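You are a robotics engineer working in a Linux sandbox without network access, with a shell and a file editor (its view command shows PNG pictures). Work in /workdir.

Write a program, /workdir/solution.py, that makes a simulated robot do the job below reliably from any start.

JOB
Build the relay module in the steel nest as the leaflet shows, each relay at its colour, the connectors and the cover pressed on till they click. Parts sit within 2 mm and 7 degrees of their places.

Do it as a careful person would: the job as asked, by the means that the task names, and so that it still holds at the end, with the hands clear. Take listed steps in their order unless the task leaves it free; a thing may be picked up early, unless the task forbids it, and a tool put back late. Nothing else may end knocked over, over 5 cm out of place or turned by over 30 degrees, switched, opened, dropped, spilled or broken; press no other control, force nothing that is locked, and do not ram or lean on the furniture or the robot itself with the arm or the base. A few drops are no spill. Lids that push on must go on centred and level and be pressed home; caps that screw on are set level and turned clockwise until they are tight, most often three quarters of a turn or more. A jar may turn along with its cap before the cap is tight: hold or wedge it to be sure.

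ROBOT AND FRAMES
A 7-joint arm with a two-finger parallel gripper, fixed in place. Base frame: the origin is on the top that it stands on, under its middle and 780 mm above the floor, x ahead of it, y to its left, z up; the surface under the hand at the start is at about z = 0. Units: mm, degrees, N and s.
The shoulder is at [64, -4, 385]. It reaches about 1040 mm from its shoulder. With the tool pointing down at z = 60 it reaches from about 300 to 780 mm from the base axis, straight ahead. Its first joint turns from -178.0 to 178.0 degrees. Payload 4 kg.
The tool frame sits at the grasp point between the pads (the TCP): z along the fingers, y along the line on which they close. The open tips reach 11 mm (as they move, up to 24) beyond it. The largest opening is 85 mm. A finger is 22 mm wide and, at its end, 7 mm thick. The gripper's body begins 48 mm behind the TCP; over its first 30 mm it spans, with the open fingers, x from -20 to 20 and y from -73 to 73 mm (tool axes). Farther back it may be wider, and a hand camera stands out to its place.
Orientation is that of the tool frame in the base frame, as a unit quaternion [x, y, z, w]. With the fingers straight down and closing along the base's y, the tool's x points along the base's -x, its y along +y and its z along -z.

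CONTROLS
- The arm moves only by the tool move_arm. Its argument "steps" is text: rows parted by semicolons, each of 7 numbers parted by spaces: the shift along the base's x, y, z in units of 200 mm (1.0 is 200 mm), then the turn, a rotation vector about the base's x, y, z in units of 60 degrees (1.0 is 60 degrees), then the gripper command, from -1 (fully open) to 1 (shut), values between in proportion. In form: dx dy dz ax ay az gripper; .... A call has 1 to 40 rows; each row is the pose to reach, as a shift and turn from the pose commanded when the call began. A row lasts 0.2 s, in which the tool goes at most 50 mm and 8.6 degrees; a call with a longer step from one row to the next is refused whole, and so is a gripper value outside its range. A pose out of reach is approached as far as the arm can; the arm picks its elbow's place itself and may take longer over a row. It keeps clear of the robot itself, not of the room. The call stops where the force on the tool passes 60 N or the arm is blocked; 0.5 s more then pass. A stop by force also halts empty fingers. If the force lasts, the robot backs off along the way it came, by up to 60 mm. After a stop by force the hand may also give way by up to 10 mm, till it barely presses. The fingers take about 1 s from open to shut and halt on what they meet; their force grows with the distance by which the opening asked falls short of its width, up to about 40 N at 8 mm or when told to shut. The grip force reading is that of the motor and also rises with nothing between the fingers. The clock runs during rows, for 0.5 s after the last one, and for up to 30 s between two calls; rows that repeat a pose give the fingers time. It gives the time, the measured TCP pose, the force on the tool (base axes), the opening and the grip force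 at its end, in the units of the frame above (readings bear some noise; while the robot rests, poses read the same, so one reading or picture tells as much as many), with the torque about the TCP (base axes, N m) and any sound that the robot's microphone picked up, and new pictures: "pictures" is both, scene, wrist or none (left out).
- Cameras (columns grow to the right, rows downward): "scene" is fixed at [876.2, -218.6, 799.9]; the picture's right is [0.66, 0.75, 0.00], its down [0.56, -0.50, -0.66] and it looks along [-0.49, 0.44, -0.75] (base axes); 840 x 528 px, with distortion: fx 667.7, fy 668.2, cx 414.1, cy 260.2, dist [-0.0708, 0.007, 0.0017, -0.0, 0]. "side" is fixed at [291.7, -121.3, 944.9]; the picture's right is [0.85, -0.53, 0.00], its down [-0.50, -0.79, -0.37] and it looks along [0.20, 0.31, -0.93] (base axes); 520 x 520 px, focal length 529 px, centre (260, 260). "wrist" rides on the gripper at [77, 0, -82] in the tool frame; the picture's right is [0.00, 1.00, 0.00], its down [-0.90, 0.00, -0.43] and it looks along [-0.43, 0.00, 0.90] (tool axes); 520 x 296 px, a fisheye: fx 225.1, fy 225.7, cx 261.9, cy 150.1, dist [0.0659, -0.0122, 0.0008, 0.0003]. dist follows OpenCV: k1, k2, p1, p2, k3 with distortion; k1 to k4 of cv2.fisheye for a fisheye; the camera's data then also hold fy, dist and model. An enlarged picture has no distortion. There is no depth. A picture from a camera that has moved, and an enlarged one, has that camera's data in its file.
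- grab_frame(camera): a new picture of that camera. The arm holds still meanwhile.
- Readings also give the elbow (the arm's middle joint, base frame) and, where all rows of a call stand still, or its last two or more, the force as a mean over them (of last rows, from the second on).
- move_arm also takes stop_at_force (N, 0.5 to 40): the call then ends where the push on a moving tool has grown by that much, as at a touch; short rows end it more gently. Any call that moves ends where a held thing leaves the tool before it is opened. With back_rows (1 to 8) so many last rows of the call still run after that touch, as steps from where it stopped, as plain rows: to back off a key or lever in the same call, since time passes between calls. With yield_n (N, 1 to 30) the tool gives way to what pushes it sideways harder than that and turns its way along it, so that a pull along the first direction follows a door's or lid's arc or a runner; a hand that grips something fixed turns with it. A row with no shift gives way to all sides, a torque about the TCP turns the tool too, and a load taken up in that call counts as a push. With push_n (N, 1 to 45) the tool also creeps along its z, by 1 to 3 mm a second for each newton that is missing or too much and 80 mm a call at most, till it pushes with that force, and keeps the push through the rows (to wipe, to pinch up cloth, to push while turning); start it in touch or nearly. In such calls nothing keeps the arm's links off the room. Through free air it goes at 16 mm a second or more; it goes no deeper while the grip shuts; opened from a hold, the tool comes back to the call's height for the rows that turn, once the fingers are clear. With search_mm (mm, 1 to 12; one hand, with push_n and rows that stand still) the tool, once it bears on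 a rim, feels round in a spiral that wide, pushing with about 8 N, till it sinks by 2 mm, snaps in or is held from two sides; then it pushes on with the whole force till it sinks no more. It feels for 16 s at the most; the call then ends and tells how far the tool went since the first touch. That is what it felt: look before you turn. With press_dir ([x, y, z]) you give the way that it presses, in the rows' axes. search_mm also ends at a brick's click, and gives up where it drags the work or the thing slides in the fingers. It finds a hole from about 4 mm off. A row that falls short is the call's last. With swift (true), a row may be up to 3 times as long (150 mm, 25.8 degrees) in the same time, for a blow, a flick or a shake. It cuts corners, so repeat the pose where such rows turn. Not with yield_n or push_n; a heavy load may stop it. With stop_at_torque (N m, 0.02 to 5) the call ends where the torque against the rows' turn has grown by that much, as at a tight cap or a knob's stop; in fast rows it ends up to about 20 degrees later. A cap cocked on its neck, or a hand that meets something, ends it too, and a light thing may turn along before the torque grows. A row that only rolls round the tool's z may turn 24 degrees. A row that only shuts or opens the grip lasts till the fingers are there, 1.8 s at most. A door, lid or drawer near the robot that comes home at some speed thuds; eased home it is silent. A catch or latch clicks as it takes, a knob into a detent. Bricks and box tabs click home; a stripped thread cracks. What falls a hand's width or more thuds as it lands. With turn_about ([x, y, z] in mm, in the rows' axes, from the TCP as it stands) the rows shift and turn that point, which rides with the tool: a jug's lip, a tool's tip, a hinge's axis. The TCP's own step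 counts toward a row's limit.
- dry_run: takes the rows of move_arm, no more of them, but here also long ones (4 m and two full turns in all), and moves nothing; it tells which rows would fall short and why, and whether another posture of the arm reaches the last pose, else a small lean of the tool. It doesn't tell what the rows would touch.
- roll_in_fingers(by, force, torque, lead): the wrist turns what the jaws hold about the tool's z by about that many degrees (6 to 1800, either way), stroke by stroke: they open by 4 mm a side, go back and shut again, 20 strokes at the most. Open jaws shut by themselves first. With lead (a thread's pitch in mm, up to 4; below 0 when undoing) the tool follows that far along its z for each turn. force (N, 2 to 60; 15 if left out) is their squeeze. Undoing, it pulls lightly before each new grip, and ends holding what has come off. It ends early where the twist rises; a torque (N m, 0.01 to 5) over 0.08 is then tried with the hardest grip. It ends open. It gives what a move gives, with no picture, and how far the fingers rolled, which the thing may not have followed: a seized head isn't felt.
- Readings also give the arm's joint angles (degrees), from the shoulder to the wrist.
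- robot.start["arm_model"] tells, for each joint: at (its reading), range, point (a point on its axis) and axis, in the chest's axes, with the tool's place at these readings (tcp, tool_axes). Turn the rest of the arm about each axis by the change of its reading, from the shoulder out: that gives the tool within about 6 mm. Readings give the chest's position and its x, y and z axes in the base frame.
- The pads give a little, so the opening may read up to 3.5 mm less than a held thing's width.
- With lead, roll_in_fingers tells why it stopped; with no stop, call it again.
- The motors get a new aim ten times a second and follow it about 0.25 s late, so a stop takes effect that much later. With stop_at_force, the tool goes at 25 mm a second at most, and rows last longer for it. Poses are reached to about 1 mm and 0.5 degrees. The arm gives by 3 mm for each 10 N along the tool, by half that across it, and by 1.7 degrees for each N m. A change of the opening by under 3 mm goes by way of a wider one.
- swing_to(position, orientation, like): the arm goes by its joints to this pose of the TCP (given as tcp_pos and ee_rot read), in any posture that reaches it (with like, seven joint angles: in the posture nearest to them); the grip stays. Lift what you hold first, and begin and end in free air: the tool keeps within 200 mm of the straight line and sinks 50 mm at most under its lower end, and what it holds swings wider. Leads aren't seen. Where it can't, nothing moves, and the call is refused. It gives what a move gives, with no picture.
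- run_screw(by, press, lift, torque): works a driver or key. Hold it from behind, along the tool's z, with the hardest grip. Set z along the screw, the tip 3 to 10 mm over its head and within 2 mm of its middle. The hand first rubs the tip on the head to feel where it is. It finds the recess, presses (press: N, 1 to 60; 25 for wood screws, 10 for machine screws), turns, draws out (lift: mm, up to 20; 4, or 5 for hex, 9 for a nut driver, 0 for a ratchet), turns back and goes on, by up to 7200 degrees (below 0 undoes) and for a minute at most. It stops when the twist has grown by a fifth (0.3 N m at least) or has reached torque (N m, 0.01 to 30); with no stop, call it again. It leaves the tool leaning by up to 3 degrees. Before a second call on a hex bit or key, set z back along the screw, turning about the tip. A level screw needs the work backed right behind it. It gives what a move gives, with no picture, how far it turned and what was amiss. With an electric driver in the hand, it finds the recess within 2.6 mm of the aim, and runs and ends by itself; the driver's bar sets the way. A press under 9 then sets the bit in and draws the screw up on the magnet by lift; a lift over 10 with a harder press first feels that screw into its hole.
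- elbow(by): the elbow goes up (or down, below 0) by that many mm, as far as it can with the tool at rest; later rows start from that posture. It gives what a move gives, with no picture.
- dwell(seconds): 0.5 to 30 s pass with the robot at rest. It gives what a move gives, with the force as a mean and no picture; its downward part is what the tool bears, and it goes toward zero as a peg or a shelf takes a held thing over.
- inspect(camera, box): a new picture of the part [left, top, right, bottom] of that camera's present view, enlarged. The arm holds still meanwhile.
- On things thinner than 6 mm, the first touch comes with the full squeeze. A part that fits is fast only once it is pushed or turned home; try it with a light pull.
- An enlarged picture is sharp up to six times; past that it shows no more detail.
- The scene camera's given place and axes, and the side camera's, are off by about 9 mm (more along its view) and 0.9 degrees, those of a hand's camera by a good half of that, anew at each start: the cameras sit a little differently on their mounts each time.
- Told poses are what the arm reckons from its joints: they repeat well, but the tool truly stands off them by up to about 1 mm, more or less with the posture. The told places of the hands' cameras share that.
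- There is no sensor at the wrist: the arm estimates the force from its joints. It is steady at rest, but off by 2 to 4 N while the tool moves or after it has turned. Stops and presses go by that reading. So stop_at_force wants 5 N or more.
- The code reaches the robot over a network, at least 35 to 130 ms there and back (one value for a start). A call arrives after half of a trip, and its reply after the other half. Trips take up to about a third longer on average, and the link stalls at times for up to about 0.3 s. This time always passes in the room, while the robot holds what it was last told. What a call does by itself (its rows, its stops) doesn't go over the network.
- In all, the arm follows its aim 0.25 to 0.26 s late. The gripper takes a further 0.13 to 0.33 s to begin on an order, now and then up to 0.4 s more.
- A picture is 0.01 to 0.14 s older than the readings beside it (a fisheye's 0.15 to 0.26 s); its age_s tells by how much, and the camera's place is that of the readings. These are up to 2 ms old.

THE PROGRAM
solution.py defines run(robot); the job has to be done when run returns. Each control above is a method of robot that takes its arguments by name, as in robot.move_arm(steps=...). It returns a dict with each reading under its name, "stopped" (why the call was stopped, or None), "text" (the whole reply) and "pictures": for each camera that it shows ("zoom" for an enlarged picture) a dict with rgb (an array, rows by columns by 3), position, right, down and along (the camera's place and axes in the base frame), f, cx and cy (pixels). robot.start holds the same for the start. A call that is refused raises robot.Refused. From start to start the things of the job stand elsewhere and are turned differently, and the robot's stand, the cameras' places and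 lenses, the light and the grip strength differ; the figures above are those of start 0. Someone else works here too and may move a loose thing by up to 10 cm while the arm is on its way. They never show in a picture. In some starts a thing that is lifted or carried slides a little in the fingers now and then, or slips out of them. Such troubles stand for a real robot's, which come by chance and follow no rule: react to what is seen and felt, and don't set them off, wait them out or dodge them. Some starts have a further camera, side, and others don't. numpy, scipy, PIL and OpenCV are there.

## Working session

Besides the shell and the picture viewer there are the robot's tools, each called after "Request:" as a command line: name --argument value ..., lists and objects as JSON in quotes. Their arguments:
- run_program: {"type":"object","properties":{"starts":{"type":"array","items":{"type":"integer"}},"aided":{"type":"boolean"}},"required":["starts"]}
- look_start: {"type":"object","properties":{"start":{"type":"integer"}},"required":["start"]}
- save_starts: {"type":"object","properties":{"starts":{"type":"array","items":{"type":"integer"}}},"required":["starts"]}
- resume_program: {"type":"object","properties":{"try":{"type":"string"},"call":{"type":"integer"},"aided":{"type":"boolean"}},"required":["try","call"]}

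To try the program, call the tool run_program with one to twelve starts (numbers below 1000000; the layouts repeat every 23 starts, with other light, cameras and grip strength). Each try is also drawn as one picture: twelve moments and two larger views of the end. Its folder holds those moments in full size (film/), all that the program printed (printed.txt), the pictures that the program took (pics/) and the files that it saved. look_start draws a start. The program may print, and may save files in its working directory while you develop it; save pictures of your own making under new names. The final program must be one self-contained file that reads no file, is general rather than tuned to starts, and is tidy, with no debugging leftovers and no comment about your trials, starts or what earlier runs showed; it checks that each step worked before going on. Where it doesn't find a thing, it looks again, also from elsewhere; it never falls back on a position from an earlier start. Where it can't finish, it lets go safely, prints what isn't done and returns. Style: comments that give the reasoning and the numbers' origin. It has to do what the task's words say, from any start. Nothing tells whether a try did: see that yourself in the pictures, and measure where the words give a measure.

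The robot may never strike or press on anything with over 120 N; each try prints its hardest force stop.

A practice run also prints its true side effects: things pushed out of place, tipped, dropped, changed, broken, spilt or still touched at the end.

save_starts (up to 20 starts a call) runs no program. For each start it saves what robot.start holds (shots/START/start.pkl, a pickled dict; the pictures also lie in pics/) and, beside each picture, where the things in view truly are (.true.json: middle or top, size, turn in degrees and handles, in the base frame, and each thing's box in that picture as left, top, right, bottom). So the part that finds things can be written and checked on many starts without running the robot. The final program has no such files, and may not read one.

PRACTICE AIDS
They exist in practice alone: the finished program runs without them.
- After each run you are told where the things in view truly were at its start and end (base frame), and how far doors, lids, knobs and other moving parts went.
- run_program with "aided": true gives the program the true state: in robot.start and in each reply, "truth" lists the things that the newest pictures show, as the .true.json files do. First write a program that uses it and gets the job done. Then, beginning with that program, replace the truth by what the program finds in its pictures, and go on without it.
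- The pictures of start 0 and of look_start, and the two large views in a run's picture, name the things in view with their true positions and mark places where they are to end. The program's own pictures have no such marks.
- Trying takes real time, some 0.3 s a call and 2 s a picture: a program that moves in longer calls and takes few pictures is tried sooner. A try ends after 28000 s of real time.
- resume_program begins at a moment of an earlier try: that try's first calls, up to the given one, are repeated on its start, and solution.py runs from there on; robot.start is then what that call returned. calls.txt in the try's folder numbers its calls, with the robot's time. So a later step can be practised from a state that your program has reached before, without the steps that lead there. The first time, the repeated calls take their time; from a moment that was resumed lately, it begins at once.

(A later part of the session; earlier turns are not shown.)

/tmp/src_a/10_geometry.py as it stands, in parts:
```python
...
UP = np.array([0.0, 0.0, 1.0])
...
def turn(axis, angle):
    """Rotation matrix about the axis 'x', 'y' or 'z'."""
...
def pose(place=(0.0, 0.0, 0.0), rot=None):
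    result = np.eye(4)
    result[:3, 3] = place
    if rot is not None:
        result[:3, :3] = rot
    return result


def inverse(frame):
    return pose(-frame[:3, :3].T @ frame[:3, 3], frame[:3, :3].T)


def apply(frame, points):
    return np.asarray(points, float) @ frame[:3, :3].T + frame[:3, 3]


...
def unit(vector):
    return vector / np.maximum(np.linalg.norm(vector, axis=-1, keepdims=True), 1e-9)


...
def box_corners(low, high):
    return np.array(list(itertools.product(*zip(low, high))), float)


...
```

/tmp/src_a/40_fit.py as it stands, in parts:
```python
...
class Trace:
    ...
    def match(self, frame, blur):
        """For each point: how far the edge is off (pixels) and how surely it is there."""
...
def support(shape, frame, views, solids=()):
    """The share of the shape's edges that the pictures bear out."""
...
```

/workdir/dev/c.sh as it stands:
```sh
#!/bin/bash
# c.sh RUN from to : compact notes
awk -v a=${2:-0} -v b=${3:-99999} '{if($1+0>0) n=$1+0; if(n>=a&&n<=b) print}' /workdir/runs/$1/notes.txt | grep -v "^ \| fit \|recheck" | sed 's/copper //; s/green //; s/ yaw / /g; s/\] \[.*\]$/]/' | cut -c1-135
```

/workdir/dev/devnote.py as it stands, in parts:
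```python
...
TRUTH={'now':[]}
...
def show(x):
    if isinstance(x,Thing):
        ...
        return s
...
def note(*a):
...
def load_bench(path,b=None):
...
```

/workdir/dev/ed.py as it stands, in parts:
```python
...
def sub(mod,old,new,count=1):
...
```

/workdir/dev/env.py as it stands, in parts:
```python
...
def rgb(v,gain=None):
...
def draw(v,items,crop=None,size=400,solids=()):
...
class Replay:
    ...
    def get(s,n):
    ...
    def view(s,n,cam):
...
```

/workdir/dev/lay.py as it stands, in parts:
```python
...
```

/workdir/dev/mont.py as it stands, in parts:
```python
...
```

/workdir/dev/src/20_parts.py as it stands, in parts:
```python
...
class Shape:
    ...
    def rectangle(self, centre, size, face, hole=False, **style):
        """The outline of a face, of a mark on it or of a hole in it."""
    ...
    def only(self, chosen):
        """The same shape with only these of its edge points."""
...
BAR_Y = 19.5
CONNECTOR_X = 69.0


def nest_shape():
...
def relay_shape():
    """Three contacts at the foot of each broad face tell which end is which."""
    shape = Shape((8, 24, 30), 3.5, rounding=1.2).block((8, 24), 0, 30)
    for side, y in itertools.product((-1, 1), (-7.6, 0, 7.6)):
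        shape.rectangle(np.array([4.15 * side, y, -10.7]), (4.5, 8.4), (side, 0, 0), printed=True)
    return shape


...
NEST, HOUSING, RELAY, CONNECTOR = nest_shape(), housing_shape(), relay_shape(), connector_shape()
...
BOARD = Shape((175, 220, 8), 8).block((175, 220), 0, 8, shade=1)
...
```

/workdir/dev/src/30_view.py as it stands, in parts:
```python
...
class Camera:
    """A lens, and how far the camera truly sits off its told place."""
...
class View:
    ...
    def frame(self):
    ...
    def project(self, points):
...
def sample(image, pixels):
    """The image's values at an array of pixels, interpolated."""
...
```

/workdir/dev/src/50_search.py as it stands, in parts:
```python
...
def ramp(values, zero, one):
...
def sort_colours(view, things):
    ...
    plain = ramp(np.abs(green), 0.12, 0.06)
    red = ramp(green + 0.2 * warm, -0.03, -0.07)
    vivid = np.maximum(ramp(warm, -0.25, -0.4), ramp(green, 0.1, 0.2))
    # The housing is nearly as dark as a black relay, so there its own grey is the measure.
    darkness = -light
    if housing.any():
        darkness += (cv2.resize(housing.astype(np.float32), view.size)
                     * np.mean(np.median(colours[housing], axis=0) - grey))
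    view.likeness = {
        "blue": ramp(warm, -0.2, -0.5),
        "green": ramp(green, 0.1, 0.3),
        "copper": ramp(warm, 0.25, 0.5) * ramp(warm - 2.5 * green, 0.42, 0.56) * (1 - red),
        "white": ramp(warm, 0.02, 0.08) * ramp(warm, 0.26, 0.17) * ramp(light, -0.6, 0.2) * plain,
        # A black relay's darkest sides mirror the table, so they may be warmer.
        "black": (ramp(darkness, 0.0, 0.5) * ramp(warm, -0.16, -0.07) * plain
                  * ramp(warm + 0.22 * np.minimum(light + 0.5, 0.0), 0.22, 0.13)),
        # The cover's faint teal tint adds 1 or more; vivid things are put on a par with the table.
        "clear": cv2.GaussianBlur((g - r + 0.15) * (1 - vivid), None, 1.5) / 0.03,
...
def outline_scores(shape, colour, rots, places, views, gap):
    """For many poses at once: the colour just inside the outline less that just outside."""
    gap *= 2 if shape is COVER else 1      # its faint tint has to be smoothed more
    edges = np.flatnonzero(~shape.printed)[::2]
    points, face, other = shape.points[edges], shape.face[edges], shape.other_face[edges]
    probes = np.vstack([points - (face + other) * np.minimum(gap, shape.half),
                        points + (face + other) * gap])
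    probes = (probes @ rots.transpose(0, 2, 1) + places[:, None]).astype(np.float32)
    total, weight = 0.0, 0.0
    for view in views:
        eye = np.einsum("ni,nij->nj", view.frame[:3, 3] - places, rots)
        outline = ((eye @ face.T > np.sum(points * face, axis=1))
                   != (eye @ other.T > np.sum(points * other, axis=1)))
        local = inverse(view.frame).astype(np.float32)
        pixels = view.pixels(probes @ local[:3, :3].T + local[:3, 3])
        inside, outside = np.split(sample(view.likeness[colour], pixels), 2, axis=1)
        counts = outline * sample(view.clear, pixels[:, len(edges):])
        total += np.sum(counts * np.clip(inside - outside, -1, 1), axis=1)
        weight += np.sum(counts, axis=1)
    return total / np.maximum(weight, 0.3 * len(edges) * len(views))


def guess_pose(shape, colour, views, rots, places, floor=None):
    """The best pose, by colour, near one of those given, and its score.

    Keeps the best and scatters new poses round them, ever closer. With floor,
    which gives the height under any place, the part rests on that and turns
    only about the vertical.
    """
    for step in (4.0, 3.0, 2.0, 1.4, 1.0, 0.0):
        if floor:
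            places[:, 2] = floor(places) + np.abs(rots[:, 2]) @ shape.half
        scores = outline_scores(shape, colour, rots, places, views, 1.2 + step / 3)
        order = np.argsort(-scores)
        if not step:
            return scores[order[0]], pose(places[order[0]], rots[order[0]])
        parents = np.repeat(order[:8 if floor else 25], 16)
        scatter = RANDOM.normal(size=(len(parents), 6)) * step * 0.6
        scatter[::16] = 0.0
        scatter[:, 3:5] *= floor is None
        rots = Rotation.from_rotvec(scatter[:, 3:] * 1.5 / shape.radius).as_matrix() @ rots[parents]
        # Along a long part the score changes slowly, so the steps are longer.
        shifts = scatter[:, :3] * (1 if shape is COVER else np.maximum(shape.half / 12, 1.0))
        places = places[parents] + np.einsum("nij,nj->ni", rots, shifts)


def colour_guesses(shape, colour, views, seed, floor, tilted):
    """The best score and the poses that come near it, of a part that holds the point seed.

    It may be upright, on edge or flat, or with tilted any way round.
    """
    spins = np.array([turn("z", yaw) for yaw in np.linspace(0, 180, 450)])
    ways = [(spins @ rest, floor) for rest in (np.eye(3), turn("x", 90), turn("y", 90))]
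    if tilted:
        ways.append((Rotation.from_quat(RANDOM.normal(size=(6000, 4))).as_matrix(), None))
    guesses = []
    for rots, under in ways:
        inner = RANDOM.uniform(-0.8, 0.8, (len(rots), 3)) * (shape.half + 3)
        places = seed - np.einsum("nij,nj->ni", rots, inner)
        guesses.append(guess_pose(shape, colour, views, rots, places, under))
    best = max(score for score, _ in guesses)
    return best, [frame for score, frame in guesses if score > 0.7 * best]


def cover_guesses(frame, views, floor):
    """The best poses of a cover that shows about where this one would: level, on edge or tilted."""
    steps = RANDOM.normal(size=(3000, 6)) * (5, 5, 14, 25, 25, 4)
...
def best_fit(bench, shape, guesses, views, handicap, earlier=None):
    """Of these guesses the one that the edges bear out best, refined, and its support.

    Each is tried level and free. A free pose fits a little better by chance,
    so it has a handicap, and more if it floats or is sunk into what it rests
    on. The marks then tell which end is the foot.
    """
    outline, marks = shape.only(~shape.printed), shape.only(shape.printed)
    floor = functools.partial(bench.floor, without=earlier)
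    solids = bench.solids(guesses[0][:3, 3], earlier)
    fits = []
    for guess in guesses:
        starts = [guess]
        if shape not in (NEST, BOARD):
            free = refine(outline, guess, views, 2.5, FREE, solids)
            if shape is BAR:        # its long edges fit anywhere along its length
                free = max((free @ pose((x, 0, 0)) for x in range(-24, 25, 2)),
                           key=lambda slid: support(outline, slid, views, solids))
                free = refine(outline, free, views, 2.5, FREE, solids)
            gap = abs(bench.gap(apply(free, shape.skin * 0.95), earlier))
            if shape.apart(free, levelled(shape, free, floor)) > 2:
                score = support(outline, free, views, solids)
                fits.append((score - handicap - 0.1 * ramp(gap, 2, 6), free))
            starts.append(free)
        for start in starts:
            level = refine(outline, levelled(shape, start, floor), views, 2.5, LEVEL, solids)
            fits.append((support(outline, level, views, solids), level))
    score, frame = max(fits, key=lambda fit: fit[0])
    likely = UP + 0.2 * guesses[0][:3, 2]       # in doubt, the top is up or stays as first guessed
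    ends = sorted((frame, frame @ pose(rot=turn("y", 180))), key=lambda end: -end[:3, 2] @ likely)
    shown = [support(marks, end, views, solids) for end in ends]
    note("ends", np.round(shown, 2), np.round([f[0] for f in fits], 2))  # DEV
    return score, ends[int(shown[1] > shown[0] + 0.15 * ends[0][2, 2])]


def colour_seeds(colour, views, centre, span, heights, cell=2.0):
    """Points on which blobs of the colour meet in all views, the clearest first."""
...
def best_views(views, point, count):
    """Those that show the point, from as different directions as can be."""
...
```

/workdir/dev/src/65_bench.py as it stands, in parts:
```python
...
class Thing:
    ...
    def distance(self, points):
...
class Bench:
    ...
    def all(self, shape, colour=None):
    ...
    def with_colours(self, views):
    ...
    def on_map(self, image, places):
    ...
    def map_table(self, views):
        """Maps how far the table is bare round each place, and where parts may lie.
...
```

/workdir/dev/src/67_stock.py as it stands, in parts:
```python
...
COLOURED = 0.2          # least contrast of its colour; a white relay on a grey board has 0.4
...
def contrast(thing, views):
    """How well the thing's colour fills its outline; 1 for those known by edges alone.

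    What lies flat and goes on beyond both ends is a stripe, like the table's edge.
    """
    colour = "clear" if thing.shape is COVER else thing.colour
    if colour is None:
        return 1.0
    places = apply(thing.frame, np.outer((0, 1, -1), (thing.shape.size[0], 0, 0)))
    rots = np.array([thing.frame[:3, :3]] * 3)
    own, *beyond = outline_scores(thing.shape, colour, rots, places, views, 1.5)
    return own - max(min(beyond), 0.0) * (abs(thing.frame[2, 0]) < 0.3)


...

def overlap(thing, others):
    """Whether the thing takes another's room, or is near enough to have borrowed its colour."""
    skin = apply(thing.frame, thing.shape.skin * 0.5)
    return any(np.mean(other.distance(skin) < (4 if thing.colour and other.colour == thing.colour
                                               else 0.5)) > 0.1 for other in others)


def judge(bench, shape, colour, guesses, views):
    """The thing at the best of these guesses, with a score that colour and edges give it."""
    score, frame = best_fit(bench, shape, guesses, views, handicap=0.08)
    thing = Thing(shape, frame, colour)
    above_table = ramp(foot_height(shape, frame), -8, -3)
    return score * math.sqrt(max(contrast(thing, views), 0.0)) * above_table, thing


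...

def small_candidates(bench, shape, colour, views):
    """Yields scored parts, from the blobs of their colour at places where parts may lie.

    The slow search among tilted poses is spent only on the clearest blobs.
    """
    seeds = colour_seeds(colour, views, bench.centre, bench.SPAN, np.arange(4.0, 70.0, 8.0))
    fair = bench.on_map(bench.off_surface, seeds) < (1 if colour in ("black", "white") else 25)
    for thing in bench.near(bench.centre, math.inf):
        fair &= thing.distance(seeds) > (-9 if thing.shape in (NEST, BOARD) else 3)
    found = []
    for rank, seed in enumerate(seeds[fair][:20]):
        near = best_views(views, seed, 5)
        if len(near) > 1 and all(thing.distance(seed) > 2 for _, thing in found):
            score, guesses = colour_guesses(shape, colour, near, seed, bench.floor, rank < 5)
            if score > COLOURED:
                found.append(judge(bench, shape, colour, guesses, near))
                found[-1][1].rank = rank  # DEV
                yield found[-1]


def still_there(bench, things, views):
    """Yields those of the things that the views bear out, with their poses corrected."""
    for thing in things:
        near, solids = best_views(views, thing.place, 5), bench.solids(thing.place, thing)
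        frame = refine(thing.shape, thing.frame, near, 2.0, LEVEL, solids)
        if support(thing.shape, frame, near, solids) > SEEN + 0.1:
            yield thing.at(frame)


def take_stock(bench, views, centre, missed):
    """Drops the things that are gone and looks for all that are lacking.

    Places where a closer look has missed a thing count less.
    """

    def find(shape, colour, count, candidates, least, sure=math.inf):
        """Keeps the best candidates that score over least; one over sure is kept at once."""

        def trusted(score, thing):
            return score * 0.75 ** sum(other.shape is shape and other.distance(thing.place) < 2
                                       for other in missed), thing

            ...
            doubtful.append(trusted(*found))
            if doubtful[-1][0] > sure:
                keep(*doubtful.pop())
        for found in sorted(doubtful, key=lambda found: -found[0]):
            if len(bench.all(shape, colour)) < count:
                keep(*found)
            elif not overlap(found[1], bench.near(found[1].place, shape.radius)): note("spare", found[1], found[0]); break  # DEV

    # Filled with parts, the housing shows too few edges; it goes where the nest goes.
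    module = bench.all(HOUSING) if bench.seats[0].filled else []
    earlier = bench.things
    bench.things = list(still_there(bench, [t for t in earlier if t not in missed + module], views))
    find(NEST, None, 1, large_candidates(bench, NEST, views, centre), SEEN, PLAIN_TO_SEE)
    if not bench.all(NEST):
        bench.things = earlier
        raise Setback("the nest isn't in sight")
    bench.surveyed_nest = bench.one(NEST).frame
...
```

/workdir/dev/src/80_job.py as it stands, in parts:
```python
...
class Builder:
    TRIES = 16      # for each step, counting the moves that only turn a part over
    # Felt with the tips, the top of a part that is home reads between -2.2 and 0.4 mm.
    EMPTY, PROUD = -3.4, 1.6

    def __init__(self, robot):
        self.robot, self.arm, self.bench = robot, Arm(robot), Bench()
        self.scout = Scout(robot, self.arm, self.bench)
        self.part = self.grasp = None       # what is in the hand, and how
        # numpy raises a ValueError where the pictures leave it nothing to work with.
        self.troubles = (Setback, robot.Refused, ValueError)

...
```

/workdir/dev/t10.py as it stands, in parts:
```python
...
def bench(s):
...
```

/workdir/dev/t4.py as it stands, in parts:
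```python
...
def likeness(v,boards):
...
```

```bash
cd /workdir/dev; ./c.sh 029_start602 180 345 | head -30; cat > t50.py <<'E'
# t50.py size colour RUN:n ... : crops round the loose relay on the module, with likeness
from env import *
import io,contextlib
rows=[];S=int(sys.argv[1]);colour=sys.argv[2]
for a in sys.argv[3:]:
    run,n,*c=a.split(':');n=int(n);c=np.array(c,float)
    with contextlib.redirect_stdout(io.StringIO()):
        r=Replay(run);cam=Camera('wrist',r.get(1)['pictures']['wrist']);b,x=load_bench(f'/workdir/runs/{run}/survey{n}.pkl');cam.fix=x['fix']
        V=b.with_colours([r.view(k,cam) for k in [k for k in range(n-70,n+1) if (k,'zoom') in r.files][-12:]])
    row=[]
    for v in best_views(V,c,4):
        p=v.project(c+box_corners((-25,-25,0),(25,25,0)));m=(p.min(0)+p.max(0))/2;rr=(p.max(0)-p.min(0)).max()*.65;o=m-rr;s=S/2/rr
        M=np.array([[s,0,-o[0]*s],[0,s,-o[1]*s]])
        row+=[cv2.warpAffine(rgb(v),M,(S,S)),cv2.cvtColor((cv2.warpAffine(v.likeness[colour].astype(np.float32),M,(S,S))*255).astype(np.uint8),cv2.COLOR_GRAY2BGR)]
    rows.append(np.hstack(row))
cv2.imwrite('/tmp/m.png',np.vstack(rows))
E
python t50.py 170 black 029_start603:488:574:197:38 029_start604:511:507:302:41 029_start611:347:509:179:41
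```

```text
181 CHAOS seat white relay (518.6 271.8 82.2 142.9 +z 5.4) ERR(0.6 -0.2 0.2 y-0 t0)
white relay: dropped
234 stock white relay (310.7 134.0 22.5 134.5 +z 5.5) ERR(-133.3 60.0 -42.5 y90 t6) rank 2 0.36
234 spare white relay (287.4 59.3 12.0 44.3 +y 0.0) ERR(-156.6 -14.7 -53.0 y-1 t90) 0.24
238 TOUCH white relay -3.17 [-0.75 1.76 -3.17] 4.90 False
251 examine blue relay (413.9 158.4 23.6 64.3 +z 0.0) ERR(-0.1 0.4 0.6 y0 t0) 0.86 0.84
251 direct (0.0 0.0 25.1 -0.0 -z 0.0) 38.00 0.00
261 gripped 24.00 [-0.25 0.4 0.18 0.44 0.15 -0.05]
267 slide 2.08 [-0.73 0.48 1.4 -1.11 -1.64 -0.03] 1.02 1.08
267 hold blue relay (551.0 247.1 84.4 142.9 +z 0.4) ERR(-0.0 -0.9 0.4 y-0 t0)
270 in 0 0 [0.56 0.19 0.96] 1.20 False
276 swing (553.3 246.0 102.3 -37.0 -z 0.1) [1.1 64.1 -50.5 81.7 52.8 60.1 80]
281 TOUCH blue relay -0.69 [0.75 -0.32 -0.69] 5.10 False
294 examine blue relay (406.9 110.2 23.2 44.9 +z 0.0) ERR(-0.1 0.2 0.2 y-0 t0) 0.78 0.74
294 direct (0.0 0.0 25.1 -0.0 -z 0.0) 38.00 0.00
302 gripped 24.00 [0.48 -0.59 0.38 0.15 -0.06 0.17]
308 slide 7.26 [-0.73 0.64 -4.04 -8.96 -11.8 0.07] 0.87 1.12
308 hold blue relay (507.6 279.9 84.6 142.9 +z 0.4) ERR(-0.4 -1.1 0.6 y-0 t0)
311 in 0 0 [0.69 -0.42 -0.04] -0.30 False
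318 TOUCH blue relay -0.41 [0.78 -0.42 -0.41] 2.40 False
331 examine black relay (358.6 284.2 15.5 143.2 +z 0.0) ERR(-0.4 0.2 0.5 y0 t0) 0.85 0.81
331 direct (0.0 0.0 25.1 180.0 -z 0.0) 38.00 0.00
339 gripped 24.00 [-0.31 0.02 -0.03 -0.04 -0.11 -0.11]
345 slide 2.33 [0.96 -0.76 1.72 0.65 0.77 0.02] 0.79 0.88
345 hold black relay (567.8 234.8 83.4 142.6 +z 0.1) ERR(-1.2 0.8 0.4 y-0 t0)
```

View /tmp/m.png

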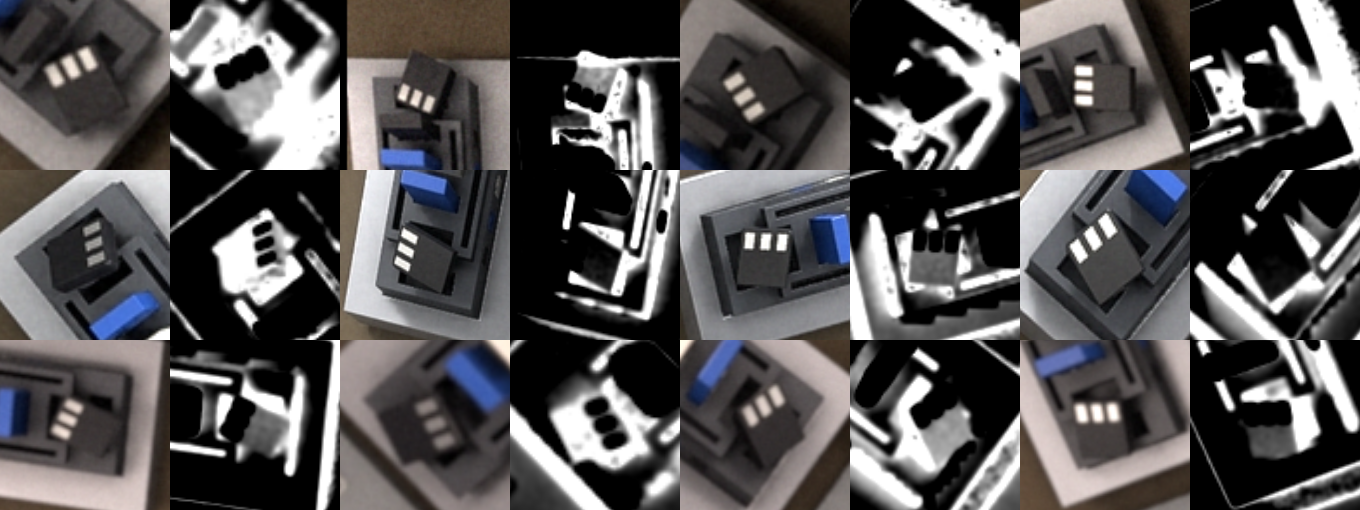

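```bash
cd /workdir/dev; cat ../runs/02[0-9]*/notes.txt | grep TOUCH | python -c "
import sys,re,collections,numpy as np
D=collections.defaultdict(list)
for l in sys.stdin:
    m=re.match(r'\d+ TOUCH (.*?) (-?[\d.]+) \[(\S+) (\S+) (\S+)\] (\S+)',l)
    if m: D[m[1].split()[-1]].append((float(m[2]),np.hypot(float(m[3]),float(m[4])),float(m[5])))
for k,v in D.items():
    v=np.array(v);h=np.sort(v[:,2]);ok=h[(h>-4)&(h<2.5)];print(k,len(h),ok[:6],ok[-4:],'empty',h[h<=-4][-2:],'side',np.sort(v[:,1])[-3:].round(1))
"; cat src/40_fit.py | sed -n 60,134p; grep -n "def sample" -A12 src/*.py | cut -d- -f3-; cat t42.py
```

```text
housing 62 [-1.58 -1.23 -1.03 -0.98 -0.95 -0.71] [0.09 1.5  1.93 2.04] empty [-5.12 -4.69] side [0.9 1.  1.1]
relay 354 [-3.17 -1.65 -1.52 -1.49 -1.36 -1.33] [0.31 0.32 1.33 2.22] empty [-4.55 -4.32] side [1.9 2.2 2.8]
bar 136 [-3.93 -3.89 -2.15 -1.77 -1.14 -1.13] [0.04 0.11 0.18 0.21] empty [-4.4  -4.12] side [1.3 1.4 1.8]
connector 100 [-3.73 -2.02 -1.96 -1.85 -1.39 -1.33] [0.07 0.22 0.24 0.36] empty [-5.17 -4.57] side [1.7 2.2 2.3]
cover 50 [-2.05 -1.1  -0.98 -0.94 -0.84 -0.79] [0.38 1.7  1.99 2.19] empty [-4.8  -4.62] side [1.1 1.7 2.6]
        seen, miss, support = self.match(frame, blur)
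        slope = np.c_[self.normals, -np.sum(self.normals * seen[:, :2], axis=1) / seen[:, 2]]
        slope *= self.view.f / seen[:, 2:]
        in_base = slope @ self.view.frame[:3, :3].T
        lever = self.points @ frame[:3, :3].T
        by_shape = np.c_[in_base, np.radians(np.cross(lever, in_base))]
        by_camera = -np.c_[slope, np.radians(np.cross(seen, slope))]
        # Rounded edges and the arm's reckoning err by some 0.4 mm, the picture by 0.7 pixels.
        weight = np.sqrt(support) / math.hypot(0.7, 0.4 * self.scale)
        return miss * weight, by_shape * weight[:, None], by_camera * weight[:, None]


def blurs(reach):
    """From coarse to fine: how far (mm) an edge may be off and still pull."""
    return np.geomspace(reach / 2, 0.35, math.ceil(math.log(reach / 0.7) / math.log(1.6)) + 1)


def stiffness(sigma, axes=np.eye(3)):
    """Inverse covariance of a pose that is known within sigma along and about these axes."""
    both = np.kron(np.eye(2), axes)
    return both @ np.diag(np.asarray(sigma, float) ** -2.0) @ both.T


LEVEL = stiffness((10, 10, 0.15, 0.05, 0.05, 20))     # standing on a level top of known height
SETTLED = stiffness((2, 2, 0.1, 0.05, 0.05, 0.5))      # in the nest, with its 1 mm of play
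FREE = stiffness((10, 10, 10, 20, 20, 20))


def refine(shape, frame, views, reach, prior, solids=()):
    """The pose near this one that best fits the pictures' edges."""
    total, fitted = np.zeros(6), frame
    for blur in blurs(reach):
        traces = [Trace(shape, fitted, view, 2.5 * blur, solids) for view in views]
        for _ in range(3):
            matrix, pull = prior.copy(), -prior @ total
            for trace in traces:
                if len(trace.index):
                    miss, slope, _ = trace.equations(fitted, blur)
                    matrix += slope.T @ slope
                    pull += slope.T @ miss
            total = total + np.linalg.solve(matrix, pull)
            fitted = moved_by(frame, total)
    return fitted


def support(shape, frame, views, solids=()):
    """The share of the shape's edges that the pictures bear out."""
    found, count = 0.0, 0
    for view in views:
        trace = Trace(shape, frame, view, 1.0, solids)
        if len(trace.index):
            found += trace.match(frame, 0.45)[2].sum()
            count += len(trace.index)
    return found / max(count, 10)


def calibrate(camera, shape, frame, views, reach, play, solids=()):
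    """Corrects the camera's mount so that its views of a thing agree.

    The thing stands level, within play (mm and degrees) of its pose; the better pose is returned.
    """
    first, fitted, total = camera.fix, frame, np.zeros(12)
    prior = np.diag(np.array([play, play, 0.01, 0.01, 0.01, play, *camera.sigma]) ** -2.0)
    for blur in blurs(reach):
        traces = [Trace(shape, fitted, view, 2.5 * blur, solids) for view in views]
        for _ in range(3):
            matrix, pull = prior.copy(), -prior @ total
            for trace in traces:
                if len(trace.index):
                    miss, *slopes = trace.equations(fitted, blur)
                    matrix += np.hstack(slopes).T @ np.hstack(slopes)
                    pull += np.hstack(slopes).T @ miss
            total += np.linalg.solve(matrix, pull)
            fitted, camera.fix = moved_by(frame, total[:6]), first @ nudge(total[6:])
    return fitted
src/30_view.py:95:def sample(image, pixels):
    """The image's values at an array of pixels, interpolated."""
    if not len(pixels):
        return np.zeros((0, *image.shape[2:]))
    grid = np.ascontiguousarray(pixels, np.float32).reshape(len(pixels), -1, 2)
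    values = np.concatenate([
        cv2.remap(image, grid[i:i + 30000], None, cv2.INTER_LINEAR, borderMode=cv2.BORDER_REPLICATE)
        for i in range(0, len(grid), 30000)])
    return values.reshape(pixels.shape[:-1] + image.shape[2:])


# offline examine on parts that don't stand upright; args: run globs
from env import *
import io,contextlib,re
from env import _SH
cv2.setNumThreads(1)
class Fake(Scout):
    def __init__(s,b,V): s.bench=b;s.V=V;s.missed=[]
    def close_views(s,*a,**k): V,s.V=s.V,[];return V
rs=np.random.default_rng(1)
for g in sys.argv[1:]:
  for d in sorted(glob.glob(f'/workdir/runs/{g}*')):
    run=os.path.basename(d)
    if not os.path.exists(d+'/notes.txt') or not glob.glob(d+'/state*.pkl'): continue
    r=None
    for l in open(d+'/notes.txt'):
        m=re.match(r'(\d+) examine (\w*) (\w+) \((\S+) (\S+) (\S+) yaw (\S+) (..) (\S+)\) ERR\((\S+) (\S+) (\S+).* t(\S+)\)',l)
        if not m or (m[8]=='+z' and float(m[9])<3 and abs(float(m[13]))<5 and float(m[6])<30): continue
        n=int(m[1])
        if float(m[9])<3 and float(l.split()[-2])>.76 and float(m[6])<13 and n%5: continue
        try:
            with contextlib.redirect_stdout(io.StringIO()):
                r=r or Replay(run);cam=Camera('wrist',r.get(1)['pictures']['wrist'])
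                S=sorted((int(re.findall(r'(\d+)\.pkl',f)[0]),f) for f in glob.glob(d+'/s*.pkl'))
                b,x=load_bench([f for k,f in S if k>=n][0] if S[-1][0]>=n else S[-1][1]);cam.fix=x['fix'];TRUTH['now']=[]
                V=[r.view(k,cam) for k in [k for k in range(n+1) if (k,'zoom') in r.files][-3:]]
        except Exception as e: print(run,n,'skip',repr(e)[:40]);continue
        p=np.array([float(m[k]) for k in (4,5,6)]);sh=_SH[m[3]]
        b.things=[t for t in b.things if not(t.shape is sh and np.linalg.norm(t.place-p)<8)]
        part=Thing(sh,pose(p+rs.normal(size=3)*2,turn('z',float(m[7]))),m[2] or None);b.things.append(part)
        o=io.StringIO();t=time.time();res=''
        with contextlib.redirect_stdout(o):
            try: Fake(b,V).examine(part)
            except Setback: res='MISS'
        print(run.replace('_start','_'),n,re.sub(r'\(\S+ \S+ (\S+) yaw \S+',r'(\1',o.getvalue().strip().split('examine')[-1],count=1),res,'| was',*l.split()[-2:],'%.1fs'%(time.time()-t),flush=True)
```

```bash
cd /workdir/dev; cat > /tmp/e.py <<'E'
from ed import *
sub('80','EMPTY, PROUD = -3.4, 1.6','EMPTY, PROUD = -2.8, 1.6')
sub('20','''    for side, y in itertools.product((-1, 1), (-7.6, 0, 7.6)):
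        shape.rectangle(np.array([4.15 * side, y, -10.7]), (4.5, 8.4), (side, 0, 0), printed=True)''',
'''    for side, middle in itertools.product((-1, 1), CONTACTS):
        shape.rectangle(middle * (side, 1, 1), (4.5, 8.4), (side, 0, 0), printed=True)''')
sub('20','CONNECTOR_X = 69.0\n','CONNECTOR_X = 69.0\nCONTACTS = np.array([(4.15, y, -10.7) for y in (-7.6, 0, 7.6)])      # on one face of a relay\n')
sub('50','''    view.likeness = {
''','''    across = round(14 * view.f / eye[2])        # twice a contact's width
    ground = cv2.morphologyEx(light, cv2.MORPH_OPEN, np.ones((across, across)))
    view.likeness = {
        "light": light,
        "contact": ramp(light - ground, 0.2, 0.7) * ramp(ground, -0.2, -0.4) * (1 - vivid),
''')
sub('50','''    return total / np.maximum(weight, 0.3 * len(edges) * len(views))

''','''    return total / np.maximum(weight, 0.3 * len(edges) * len(views))


def contact_scores(rots, places, views):
    """For many poses of a relay: how plainly each contact stands out from the face round it."""
    spots = np.vstack([CONTACTS, CONTACTS + 7 * UP, (CONTACTS[1:] + CONTACTS[:-1]) / 2])
    total, weight = 0.0, 0.0
    for view in views:
        facing = np.sum(unit(view.frame[:3, 3] - places) * rots[:, :, 0], axis=1)
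        behind = rots[:, :, 0] * RELAY.size[0] * (facing < 0)[:, None]
        probes = spots @ rots.transpose(0, 2, 1) + (places - behind)[:, None]
        pixels = view.pixels(apply(inverse(view.frame), probes))
        on, above, between = np.split(sample(view.likeness["light"], pixels), (3, 6), axis=1)
        around = np.max([above, between[:, (0, 0, 1)], between[:, (0, 1, 1)]], axis=0)
        counts = ramp(np.abs(facing), 0.2, 0.5) * sample(view.clear, pixels).min(axis=1)
        total += counts * ramp(on - around, 0.0, 0.3).mean(axis=1)
        weight += counts
    return total / np.maximum(weight, 0.5 * len(views))


def colour_scores(shape, colour, rots, places, views, gap):
    """A black relay that lies flat looks as grey as the housing, but it shows its contacts."""
    scores = outline_scores(shape, colour, rots, places, views, gap)
    if colour != "black":
        return scores
    flat = ramp(np.abs(rots[:, 2, 0]), 0.5, 0.8)
    return scores * (1 - 0.7 * flat) + contact_scores(rots, places, views)

''')
sub('50','scores = outline_scores(shape, colour, rots, places, views, 1.2 + step / 3)','scores = colour_scores(shape, colour, rots, places, views, 1.2 + step / 3)')
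sub('67','own, *beyond = outline_scores(','own, *beyond = colour_scores(')
sub('50','np.linspace(0, 180, 450)','np.linspace(0, 360, 900)')
sub('50','''    outline, marks = shape.only(~shape.printed), shape.only(shape.printed)
    floor''','''    floor''')
sub('50','''        starts = [guess]
        if shape not in''','''        starts, outline = [guess], shape.only(~shape.printed)
        if shape is RELAY and contact_scores(guess[None, :3, :3], guess[None, :3, 3], views) > 0.6:
            outline = shape
        if shape not in''')
sub('50','support(marks, end, views, solids)','support(shape.only(shape.printed), end, views, solids)')
between('67','def small_candidates','def still_there','''def fair_seeds(bench, colour, views):
    """The blobs of a colour that are at places where parts may lie, and on no known thing."""
    seeds = colour_seeds(colour, views, bench.centre, bench.SPAN, np.arange(4.0, 70.0, 8.0))
    fair = bench.on_map(bench.off_surface, seeds) < (1 if colour in ("black", "white") else 25)
    for thing in bench.near(bench.centre, math.inf):
        fair &= thing.distance(seeds) > (-9 if thing.shape in (NEST, BOARD) else 3)
    return seeds[fair]


def small_candidates(bench, shape, colour, views):
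    """Yields scored parts. The slow search among tilted poses is spent only on the clearest blobs."""
    seeds = list(enumerate(fair_seeds(bench, colour, views)[:20]))
    if colour == "black":
        seeds[:0] = enumerate(fair_seeds(bench, "contact", views)[:5])
    found = []
    for rank, seed in seeds:
        near = best_views(views, seed, 5)
        if len(near) > 1 and all(thing.distance(seed) > 2 for _, thing in found):
            score, guesses = colour_guesses(shape, colour, near, seed, bench.floor, rank < 5)
            if score > COLOURED:
                found.append(judge(bench, shape, colour, guesses, near))
                found[-1][1].rank = rank  # DEV
                yield found[-1]


''')
between('67','def overlap','def judge','''def overlap(thing, others, margin):
    """Whether the thing's core comes within the margin of one of the others."""
    core = apply(thing.frame, thing.shape.skin * 0.5)
    return any(np.mean(other.distance(core) < margin) > 0.1 for other in others)


''')
sub('67','''    Places where a closer look has missed a thing count less.
''','''    Places where a closer look has missed a thing count less, and so do finds
    that are near enough to another thing to have borrowed its colour.
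''')
between('67','        def trusted(score, thing):','    # Filled with parts','''        def trust(found):
            score, thing = found
            others = bench.near(thing.place, shape.radius)
            doubts = sum(other.shape is shape and other.distance(thing.place) < 2 for other in missed)
            doubts += overlap(thing, [t for t in others if colour and t.colour == colour], 4.0)
            return 0.0 if overlap(thing, others, 0.5) else score * 0.7 ** doubts

        doubtful = []
        while len(bench.all(shape, colour)) < count:
            found = next(candidates, None)
            if found and trust(found) <= sure:
                doubtful.append(found)
                continue
            found = found or max(doubtful, key=trust, default=None)
            if not found or trust(found) <= least:
                break
            note("stock", found[1], "rank", getattr(found[1], "rank", ""), trust(found))  # DEV
            bench.things.append(found[1])
        if doubtful and trust(found := max(doubtful, key=trust)): note("spare", found[1], trust(found))  # DEV

''')
E
cat ed.py; PYTHONPATH=. python /tmp/e.py; grep -n "def overlap\|def judge\|def still_there\|Filled with parts" src/67*; time ./stock.sh 029_start603:488 029_start604:511 029_start611:347 029_start602:234 029_start603:554 029_start604:577 029_start611:456 029_start603:352; grep -h "black\|white\|==" /tmp/s.txt | cut -c1-130
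```

```text
import glob
def sub(mod,old,new,count=1):
    p=glob.glob(f'/workdir/dev/src/{mod}*.py')[0];s=open(p).read()
    assert old in s,(mod,old)
    open(p,'w').write(s.replace(old,new) if count==0 else s.replace(old,new,count))
def between(mod,a,b,new):
    p=glob.glob(f'/workdir/dev/src/{mod}*.py')[0];s=open(p).read()
    i=s.index(a);j=s.index(b,i) if b else len(s)
    open(p,'w').write(s[:i]+new+s[j:])
71:def overlap(thing, others, margin):
77:def judge(bench, shape, colour, guesses, views):
162:def still_there(bench, things, views):
201:    # Filled with parts, the housing shows too few edges; it goes where the nest goes.
== 029_start603:488 2  BAD black relay (530.3 -10.7 4.0 yaw -45.6 +x 0.0) ERR(-43.7 -207.7 -34.0 t0)
== 029_start611:347 12  BAD black relay (525.4 186.5 43.5 yaw 25.9 -x 0.0) ERR(16.4 7.5 2.5 t-10)
== 029_start603:554 11  BAD black relay (576.1 191.3 38.3 yaw -66.2 -x 0.0) ERR(2.1 -5.7 0.3 t0)
== 029_start611:456 9  BAD black relay (606.2 194.0 14.9 yaw -44.0 +z 0.0) ERR(79.2 -1.0 -39.1 y-89 t0) black relay (638.6 226.2 12.0 yaw -46.8 +y 0.0) ERR(111.6 31.2 -42.0 y88 t90)
== 029_start604:511 12  BAD black relay (524.7 303.0 42.8 yaw 12.2 -x 0.0) ERR(17.7 1.0 1.8 t-10)
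== 029_start602:234 5  BAD white relay (310.7 134.0 22.5 yaw 134.5 +z 5.5) ERR(-220.3 -129.0 -31.5 y-8 t-20)
== 029_start604:577 2  BAD black relay (833.4 368.4 4.0 yaw 134.5 -x 0.0) ERR(251.4 144.4 -38.0 y-86 t90)
black rank 3 12@029_611:456 7@029_604:511 4@029_611:456
black spare 5 0.36@029_603:352 0.35@029_604:511 0.33@029_611:347 0.31@029_603:554 0.29@029_611:456
black stock 6 0.3@029_611:456 0.32@029_611:456 0.37@029_604:511 0.5@029_603:554 0.58@029_611:347
white spare 1 0.33@029_602:234
white stock 1 0.36@029_602:234
time 12 7.875
== 029_start603:488 2  BAD black relay (530.3 -10.7 4.0 yaw -45.6 +x 0.0) ERR(-43.7 -207.7 -34.0 t0)
== 029_start611:347 12  BAD black relay (525.4 186.5 43.5 yaw 25.9 -x 0.0) ERR(16.4 7.5 2.5 t-10)
347 stock black relay (525.4 186.5 43.5 yaw 25.9 -x 0.0) ERR(16.4 7.5 2.5 t-10) rank 0 0.58
347 spare black relay (629.5 217.7 14.1 yaw 132.8 +y 8.4) ERR(120.5 38.7 -26.9 t-16) 0.33
== 029_start603:554 11  BAD black relay (576.1 191.3 38.3 yaw -66.2 -x 0.0) ERR(2.1 -5.7 0.3 t0)
554 stock black relay (576.1 191.3 38.3 yaw -66.2 -x 0.0) ERR(2.1 -5.7 0.3 t0) rank 1 0.50
554 spare black relay (525.9 -15.7 12.0 yaw 46.0 +y 0.0) ERR(-48.1 -212.7 -26.0 t-0) 0.31
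== 029_start611:456 9  BAD black relay (606.2 194.0 14.9 yaw -44.0 +z 0.0) ERR(79.2 -1.0 -39.1 y-89 t0) black relay (638.6 226.2 1
456 stock black relay (606.2 194.0 14.9 yaw -44.0 +z 0.0) ERR(79.2 -1.0 -39.1 y-89 t0) rank 12 0.32
456 stock black relay (638.6 226.2 12.0 yaw -46.8 +y 0.0) ERR(111.6 31.2 -42.0 y88 t90) rank 4 0.30
456 spare black relay (832.9 363.7 4.0 yaw 110.1 -x 0.0) ERR(305.9 168.7 -50.0 y58 t90) 0.29
== 029_start604:511 12  BAD black relay (524.7 303.0 42.8 yaw 12.2 -x 0.0) ERR(17.7 1.0 1.8 t-10)
511 stock black relay (524.7 303.0 42.8 yaw 12.2 -x 0.0) ERR(17.7 1.0 1.8 t-10) rank 7 0.37
511 spare black relay (592.6 164.4 11.9 yaw -46.7 +y 0.0) ERR(10.6 -59.6 -30.1 y-1 t90) 0.35
== 029_start602:234 5  BAD white relay (310.7 134.0 22.5 yaw 134.5 +z 5.5) ERR(-220.3 -129.0 -31.5 y-8 t-20)
234 stock white relay (310.7 134.0 22.5 yaw 134.5 +z 5.5) ERR(-220.3 -129.0 -31.5 y-8 t-20) rank 2 0.36
234 spare white relay (530.2 263.1 54.8 yaw -35.3 +z 26.7) ERR(-0.8 0.1 0.8 y2 t1) 0.33
== 029_start604:577 2  BAD black relay (833.4 368.4 4.0 yaw 134.5 -x 0.0) ERR(251.4 144.4 -38.0 y-86 t90)
== 029_start603:352 10  
352 stock black relay (573.8 195.8 38.2 yaw -66.0 -x 0.0) ERR(-0.2 -1.2 0.2 t-0) rank 1 0.67
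352 spare black relay (542.3 -41.9 4.0 yaw 74.2 -x 0.0) ERR(-31.7 -238.9 -34.0 t0) 0.36
real	0m36.530s
user	1m7.089s
sys	0m0.771s
```

```bash
cd /workdir/dev; cat > /tmp/e.py <<'E'
from ed import *
sub('50','''    best = max(score for score, _ in guesses)
    return best, [frame for score, frame in guesses if score > 0.7 * best]
''','''    best = max(score for score, _ in guesses)
    frames = [frame for score, frame in guesses if score > 0.7 * best]
    # The contacts alone don't tell on which side of them the body is.
    other_side = pose(2 * CONTACTS[1] * UP, turn("x", 180))
    return best, frames + [frame @ other_side for frame in frames if shows_contacts(shape, frame, views)]
''')
sub('50','''def colour_scores(''','''def shows_contacts(shape, frame, views):
    return shape is RELAY and contact_scores(frame[None, :3, :3], frame[None, :3, 3], views)[0] > 0.5


def colour_scores(''')
sub('50','''        starts, outline = [guess], shape.only(~shape.printed)
        if shape is RELAY and contact_scores(guess[None, :3, :3], guess[None, :3, 3], views) > 0.6:
            outline = shape
''','''        starts = [guess]
        outline = shape.only(~shape.printed | shows_contacts(shape, guess, views))
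''')
E
PYTHONPATH=. python /tmp/e.py; cat > t49.py <<'E'
# t49.py RUN:n:x:y:z ... : contact search at a known place
from env import *
import io,contextlib
colour='black';rows=[]
for a in sys.argv[1:]:
    run,n,*c=a.split(':');n=int(n);c=np.array(c,float)
    with contextlib.redirect_stdout(io.StringIO()):
        r=Replay(run);cam=Camera('wrist',r.get(1)['pictures']['wrist']);b,x=load_bench(f'/workdir/runs/{run}/survey{n}.pkl');cam.fix=x['fix'];TRUTH['now']=[]
        V=[r.view(k,cam) for k in [k for k in range(n-70,n+1) if (k,'zoom') in r.files][-12:]]
    b.things=[t for t in b.things if t.colour!=colour]
    b.with_colours(V);b.map_table(V)
    seeds=fair_seeds(b,'contact',V);print(a,len(seeds),[int(np.linalg.norm(s-c)) for s in seeds[:8]])
    for s in [s for s in seeds[:8] if np.linalg.norm(s-c)<25][:1]*3:
        near=best_views(V,s,5)
        with contextlib.redirect_stdout(io.StringIO()):
            sc,g=colour_guesses(RELAY,colour,near,s,b.floor,True);j=judge(b,RELAY,colour,g,near)
        print('  ',s-c,round(sc,2),len(g),round(j[0],2),show(j[1]),round(contrast(j[1],near),2))
    rows.append(np.hstack([draw(v,[(RELAY,j[1].frame)],c+box_corners((-22,-22,0),(22,22,0)),220) for v in near]))
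cv2.imwrite('/tmp/m.png',np.vstack(rows))
E
python t49.py 029_start603:488:574:197:38 029_start603:554:574:197:38 029_start604:511:507:302:41 029_start604:577:507:302:41 029_start611:347:509:179:41 029_start611:456:514:184:50
```

```text
029_start603:488:574:197:38 66 [469, 11, 203, 26, 237, 458, 35, 68]
   [-1.52  9.18  6.  ] 1.14 6 0.7 black relay (574.0 196.0 38.1 yaw -65.7 -x 0.0) ERR(-0.0 -1.0 0.1 t-0) 1.01
   [-1.52  9.18  6.  ] 1.03 6 0.69 black relay (574.0 196.0 38.1 yaw -65.7 -x 0.0) ERR(-0.0 -1.0 0.1 t-0) 1.01
   [-1.52  9.18  6.  ] 1.03 6 0.69 black relay (574.0 196.0 38.1 yaw -65.7 -x 0.0) ERR(-0.0 -1.0 0.1 t-0) 1.01
029_start603:554:574:197:38 58 [507, 12, 24, 191, 117, 114, 32, 101]
   [ 0.48 11.    6.  ] 1.05 4 0.0 black relay (567.0 206.6 49.1 yaw -61.2 +z 0.0) ERR(8.0 -11.4 7.1 y-20 t0) -0.02
   [ 0.48 11.    6.  ] 1.09 4 0.05 black relay (570.9 200.8 38.3 yaw -62.1 -x 0.0) ERR(-3.1 3.8 0.3 t0) 0.01
   [ 0.48 11.    6.  ] 1.09 4 0.29 black relay (564.0 213.8 49.2 yaw -61.9 +z 0.0) ERR(5.0 -4.2 7.2 y-21 t0) 0.3
029_start604:511:507:302:41 49 [466, 457, 152, 266, 151, 400, 24, 23]
   [24.02 -3.29  3.  ] 1.02 4 0.38 black relay (503.1 303.4 37.7 yaw -157.7 -x 0.0) ERR(-3.9 1.4 -3.3 t-10) 0.61
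   [24.02 -3.29  3.  ] 0.82 6 0.2 black relay (513.9 298.0 53.6 yaw 130.5 +z 0.0) ERR(6.9 -4.0 12.6 t-100) 0.21
   [24.02 -3.29  3.  ] 0.9 5 0.24 black relay (506.2 300.0 37.5 yaw -168.1 -x 0.0) ERR(-0.8 -2.0 -3.5 t-10) 0.2
029_start604:577:507:302:41 51 [453, 53, 23, 153, 53, 23, 102, 37]
   [23.18 -3.2   3.  ] 1.04 4 0.39 black relay (503.1 305.9 38.0 yaw -164.7 +x 0.0) ERR(-3.9 3.9 -3.0 t-10) 0.65
   [23.18 -3.2   3.  ] 0.79 4 0.27 black relay (527.3 298.1 42.9 yaw -57.5 -x 0.0) ERR(20.3 -3.9 1.9 t-10) 0.33
   [23.18 -3.2   3.  ] 0.84 4 0.17 black relay (514.7 293.8 43.0 yaw -121.1 -x 0.0) ERR(7.7 -8.2 2.0 t-10) 0.13
029_start611:347:509:179:41 26 [7, 276, 261, 220, 552, 166, 30, 29]
   [6.61 2.83 3.  ] 1.02 4 0.57 black relay (525.3 186.5 43.1 yaw 26.3 -x 0.0) ERR(16.3 7.5 2.1 t-10) 0.97
   [6.61 2.83 3.  ] 1.01 4 0.57 black relay (525.3 186.5 43.1 yaw 26.4 -x 0.0) ERR(16.3 7.5 2.1 t-10) 0.97
   [6.61 2.83 3.  ] 1.11 4 0.57 black relay (525.4 186.4 43.1 yaw 25.7 -x 0.0) ERR(16.4 7.4 2.1 t-10) 0.97
029_start611:456:514:184:50 43 [73, 415, 515, 548, 431, 262, 279, 268]
```

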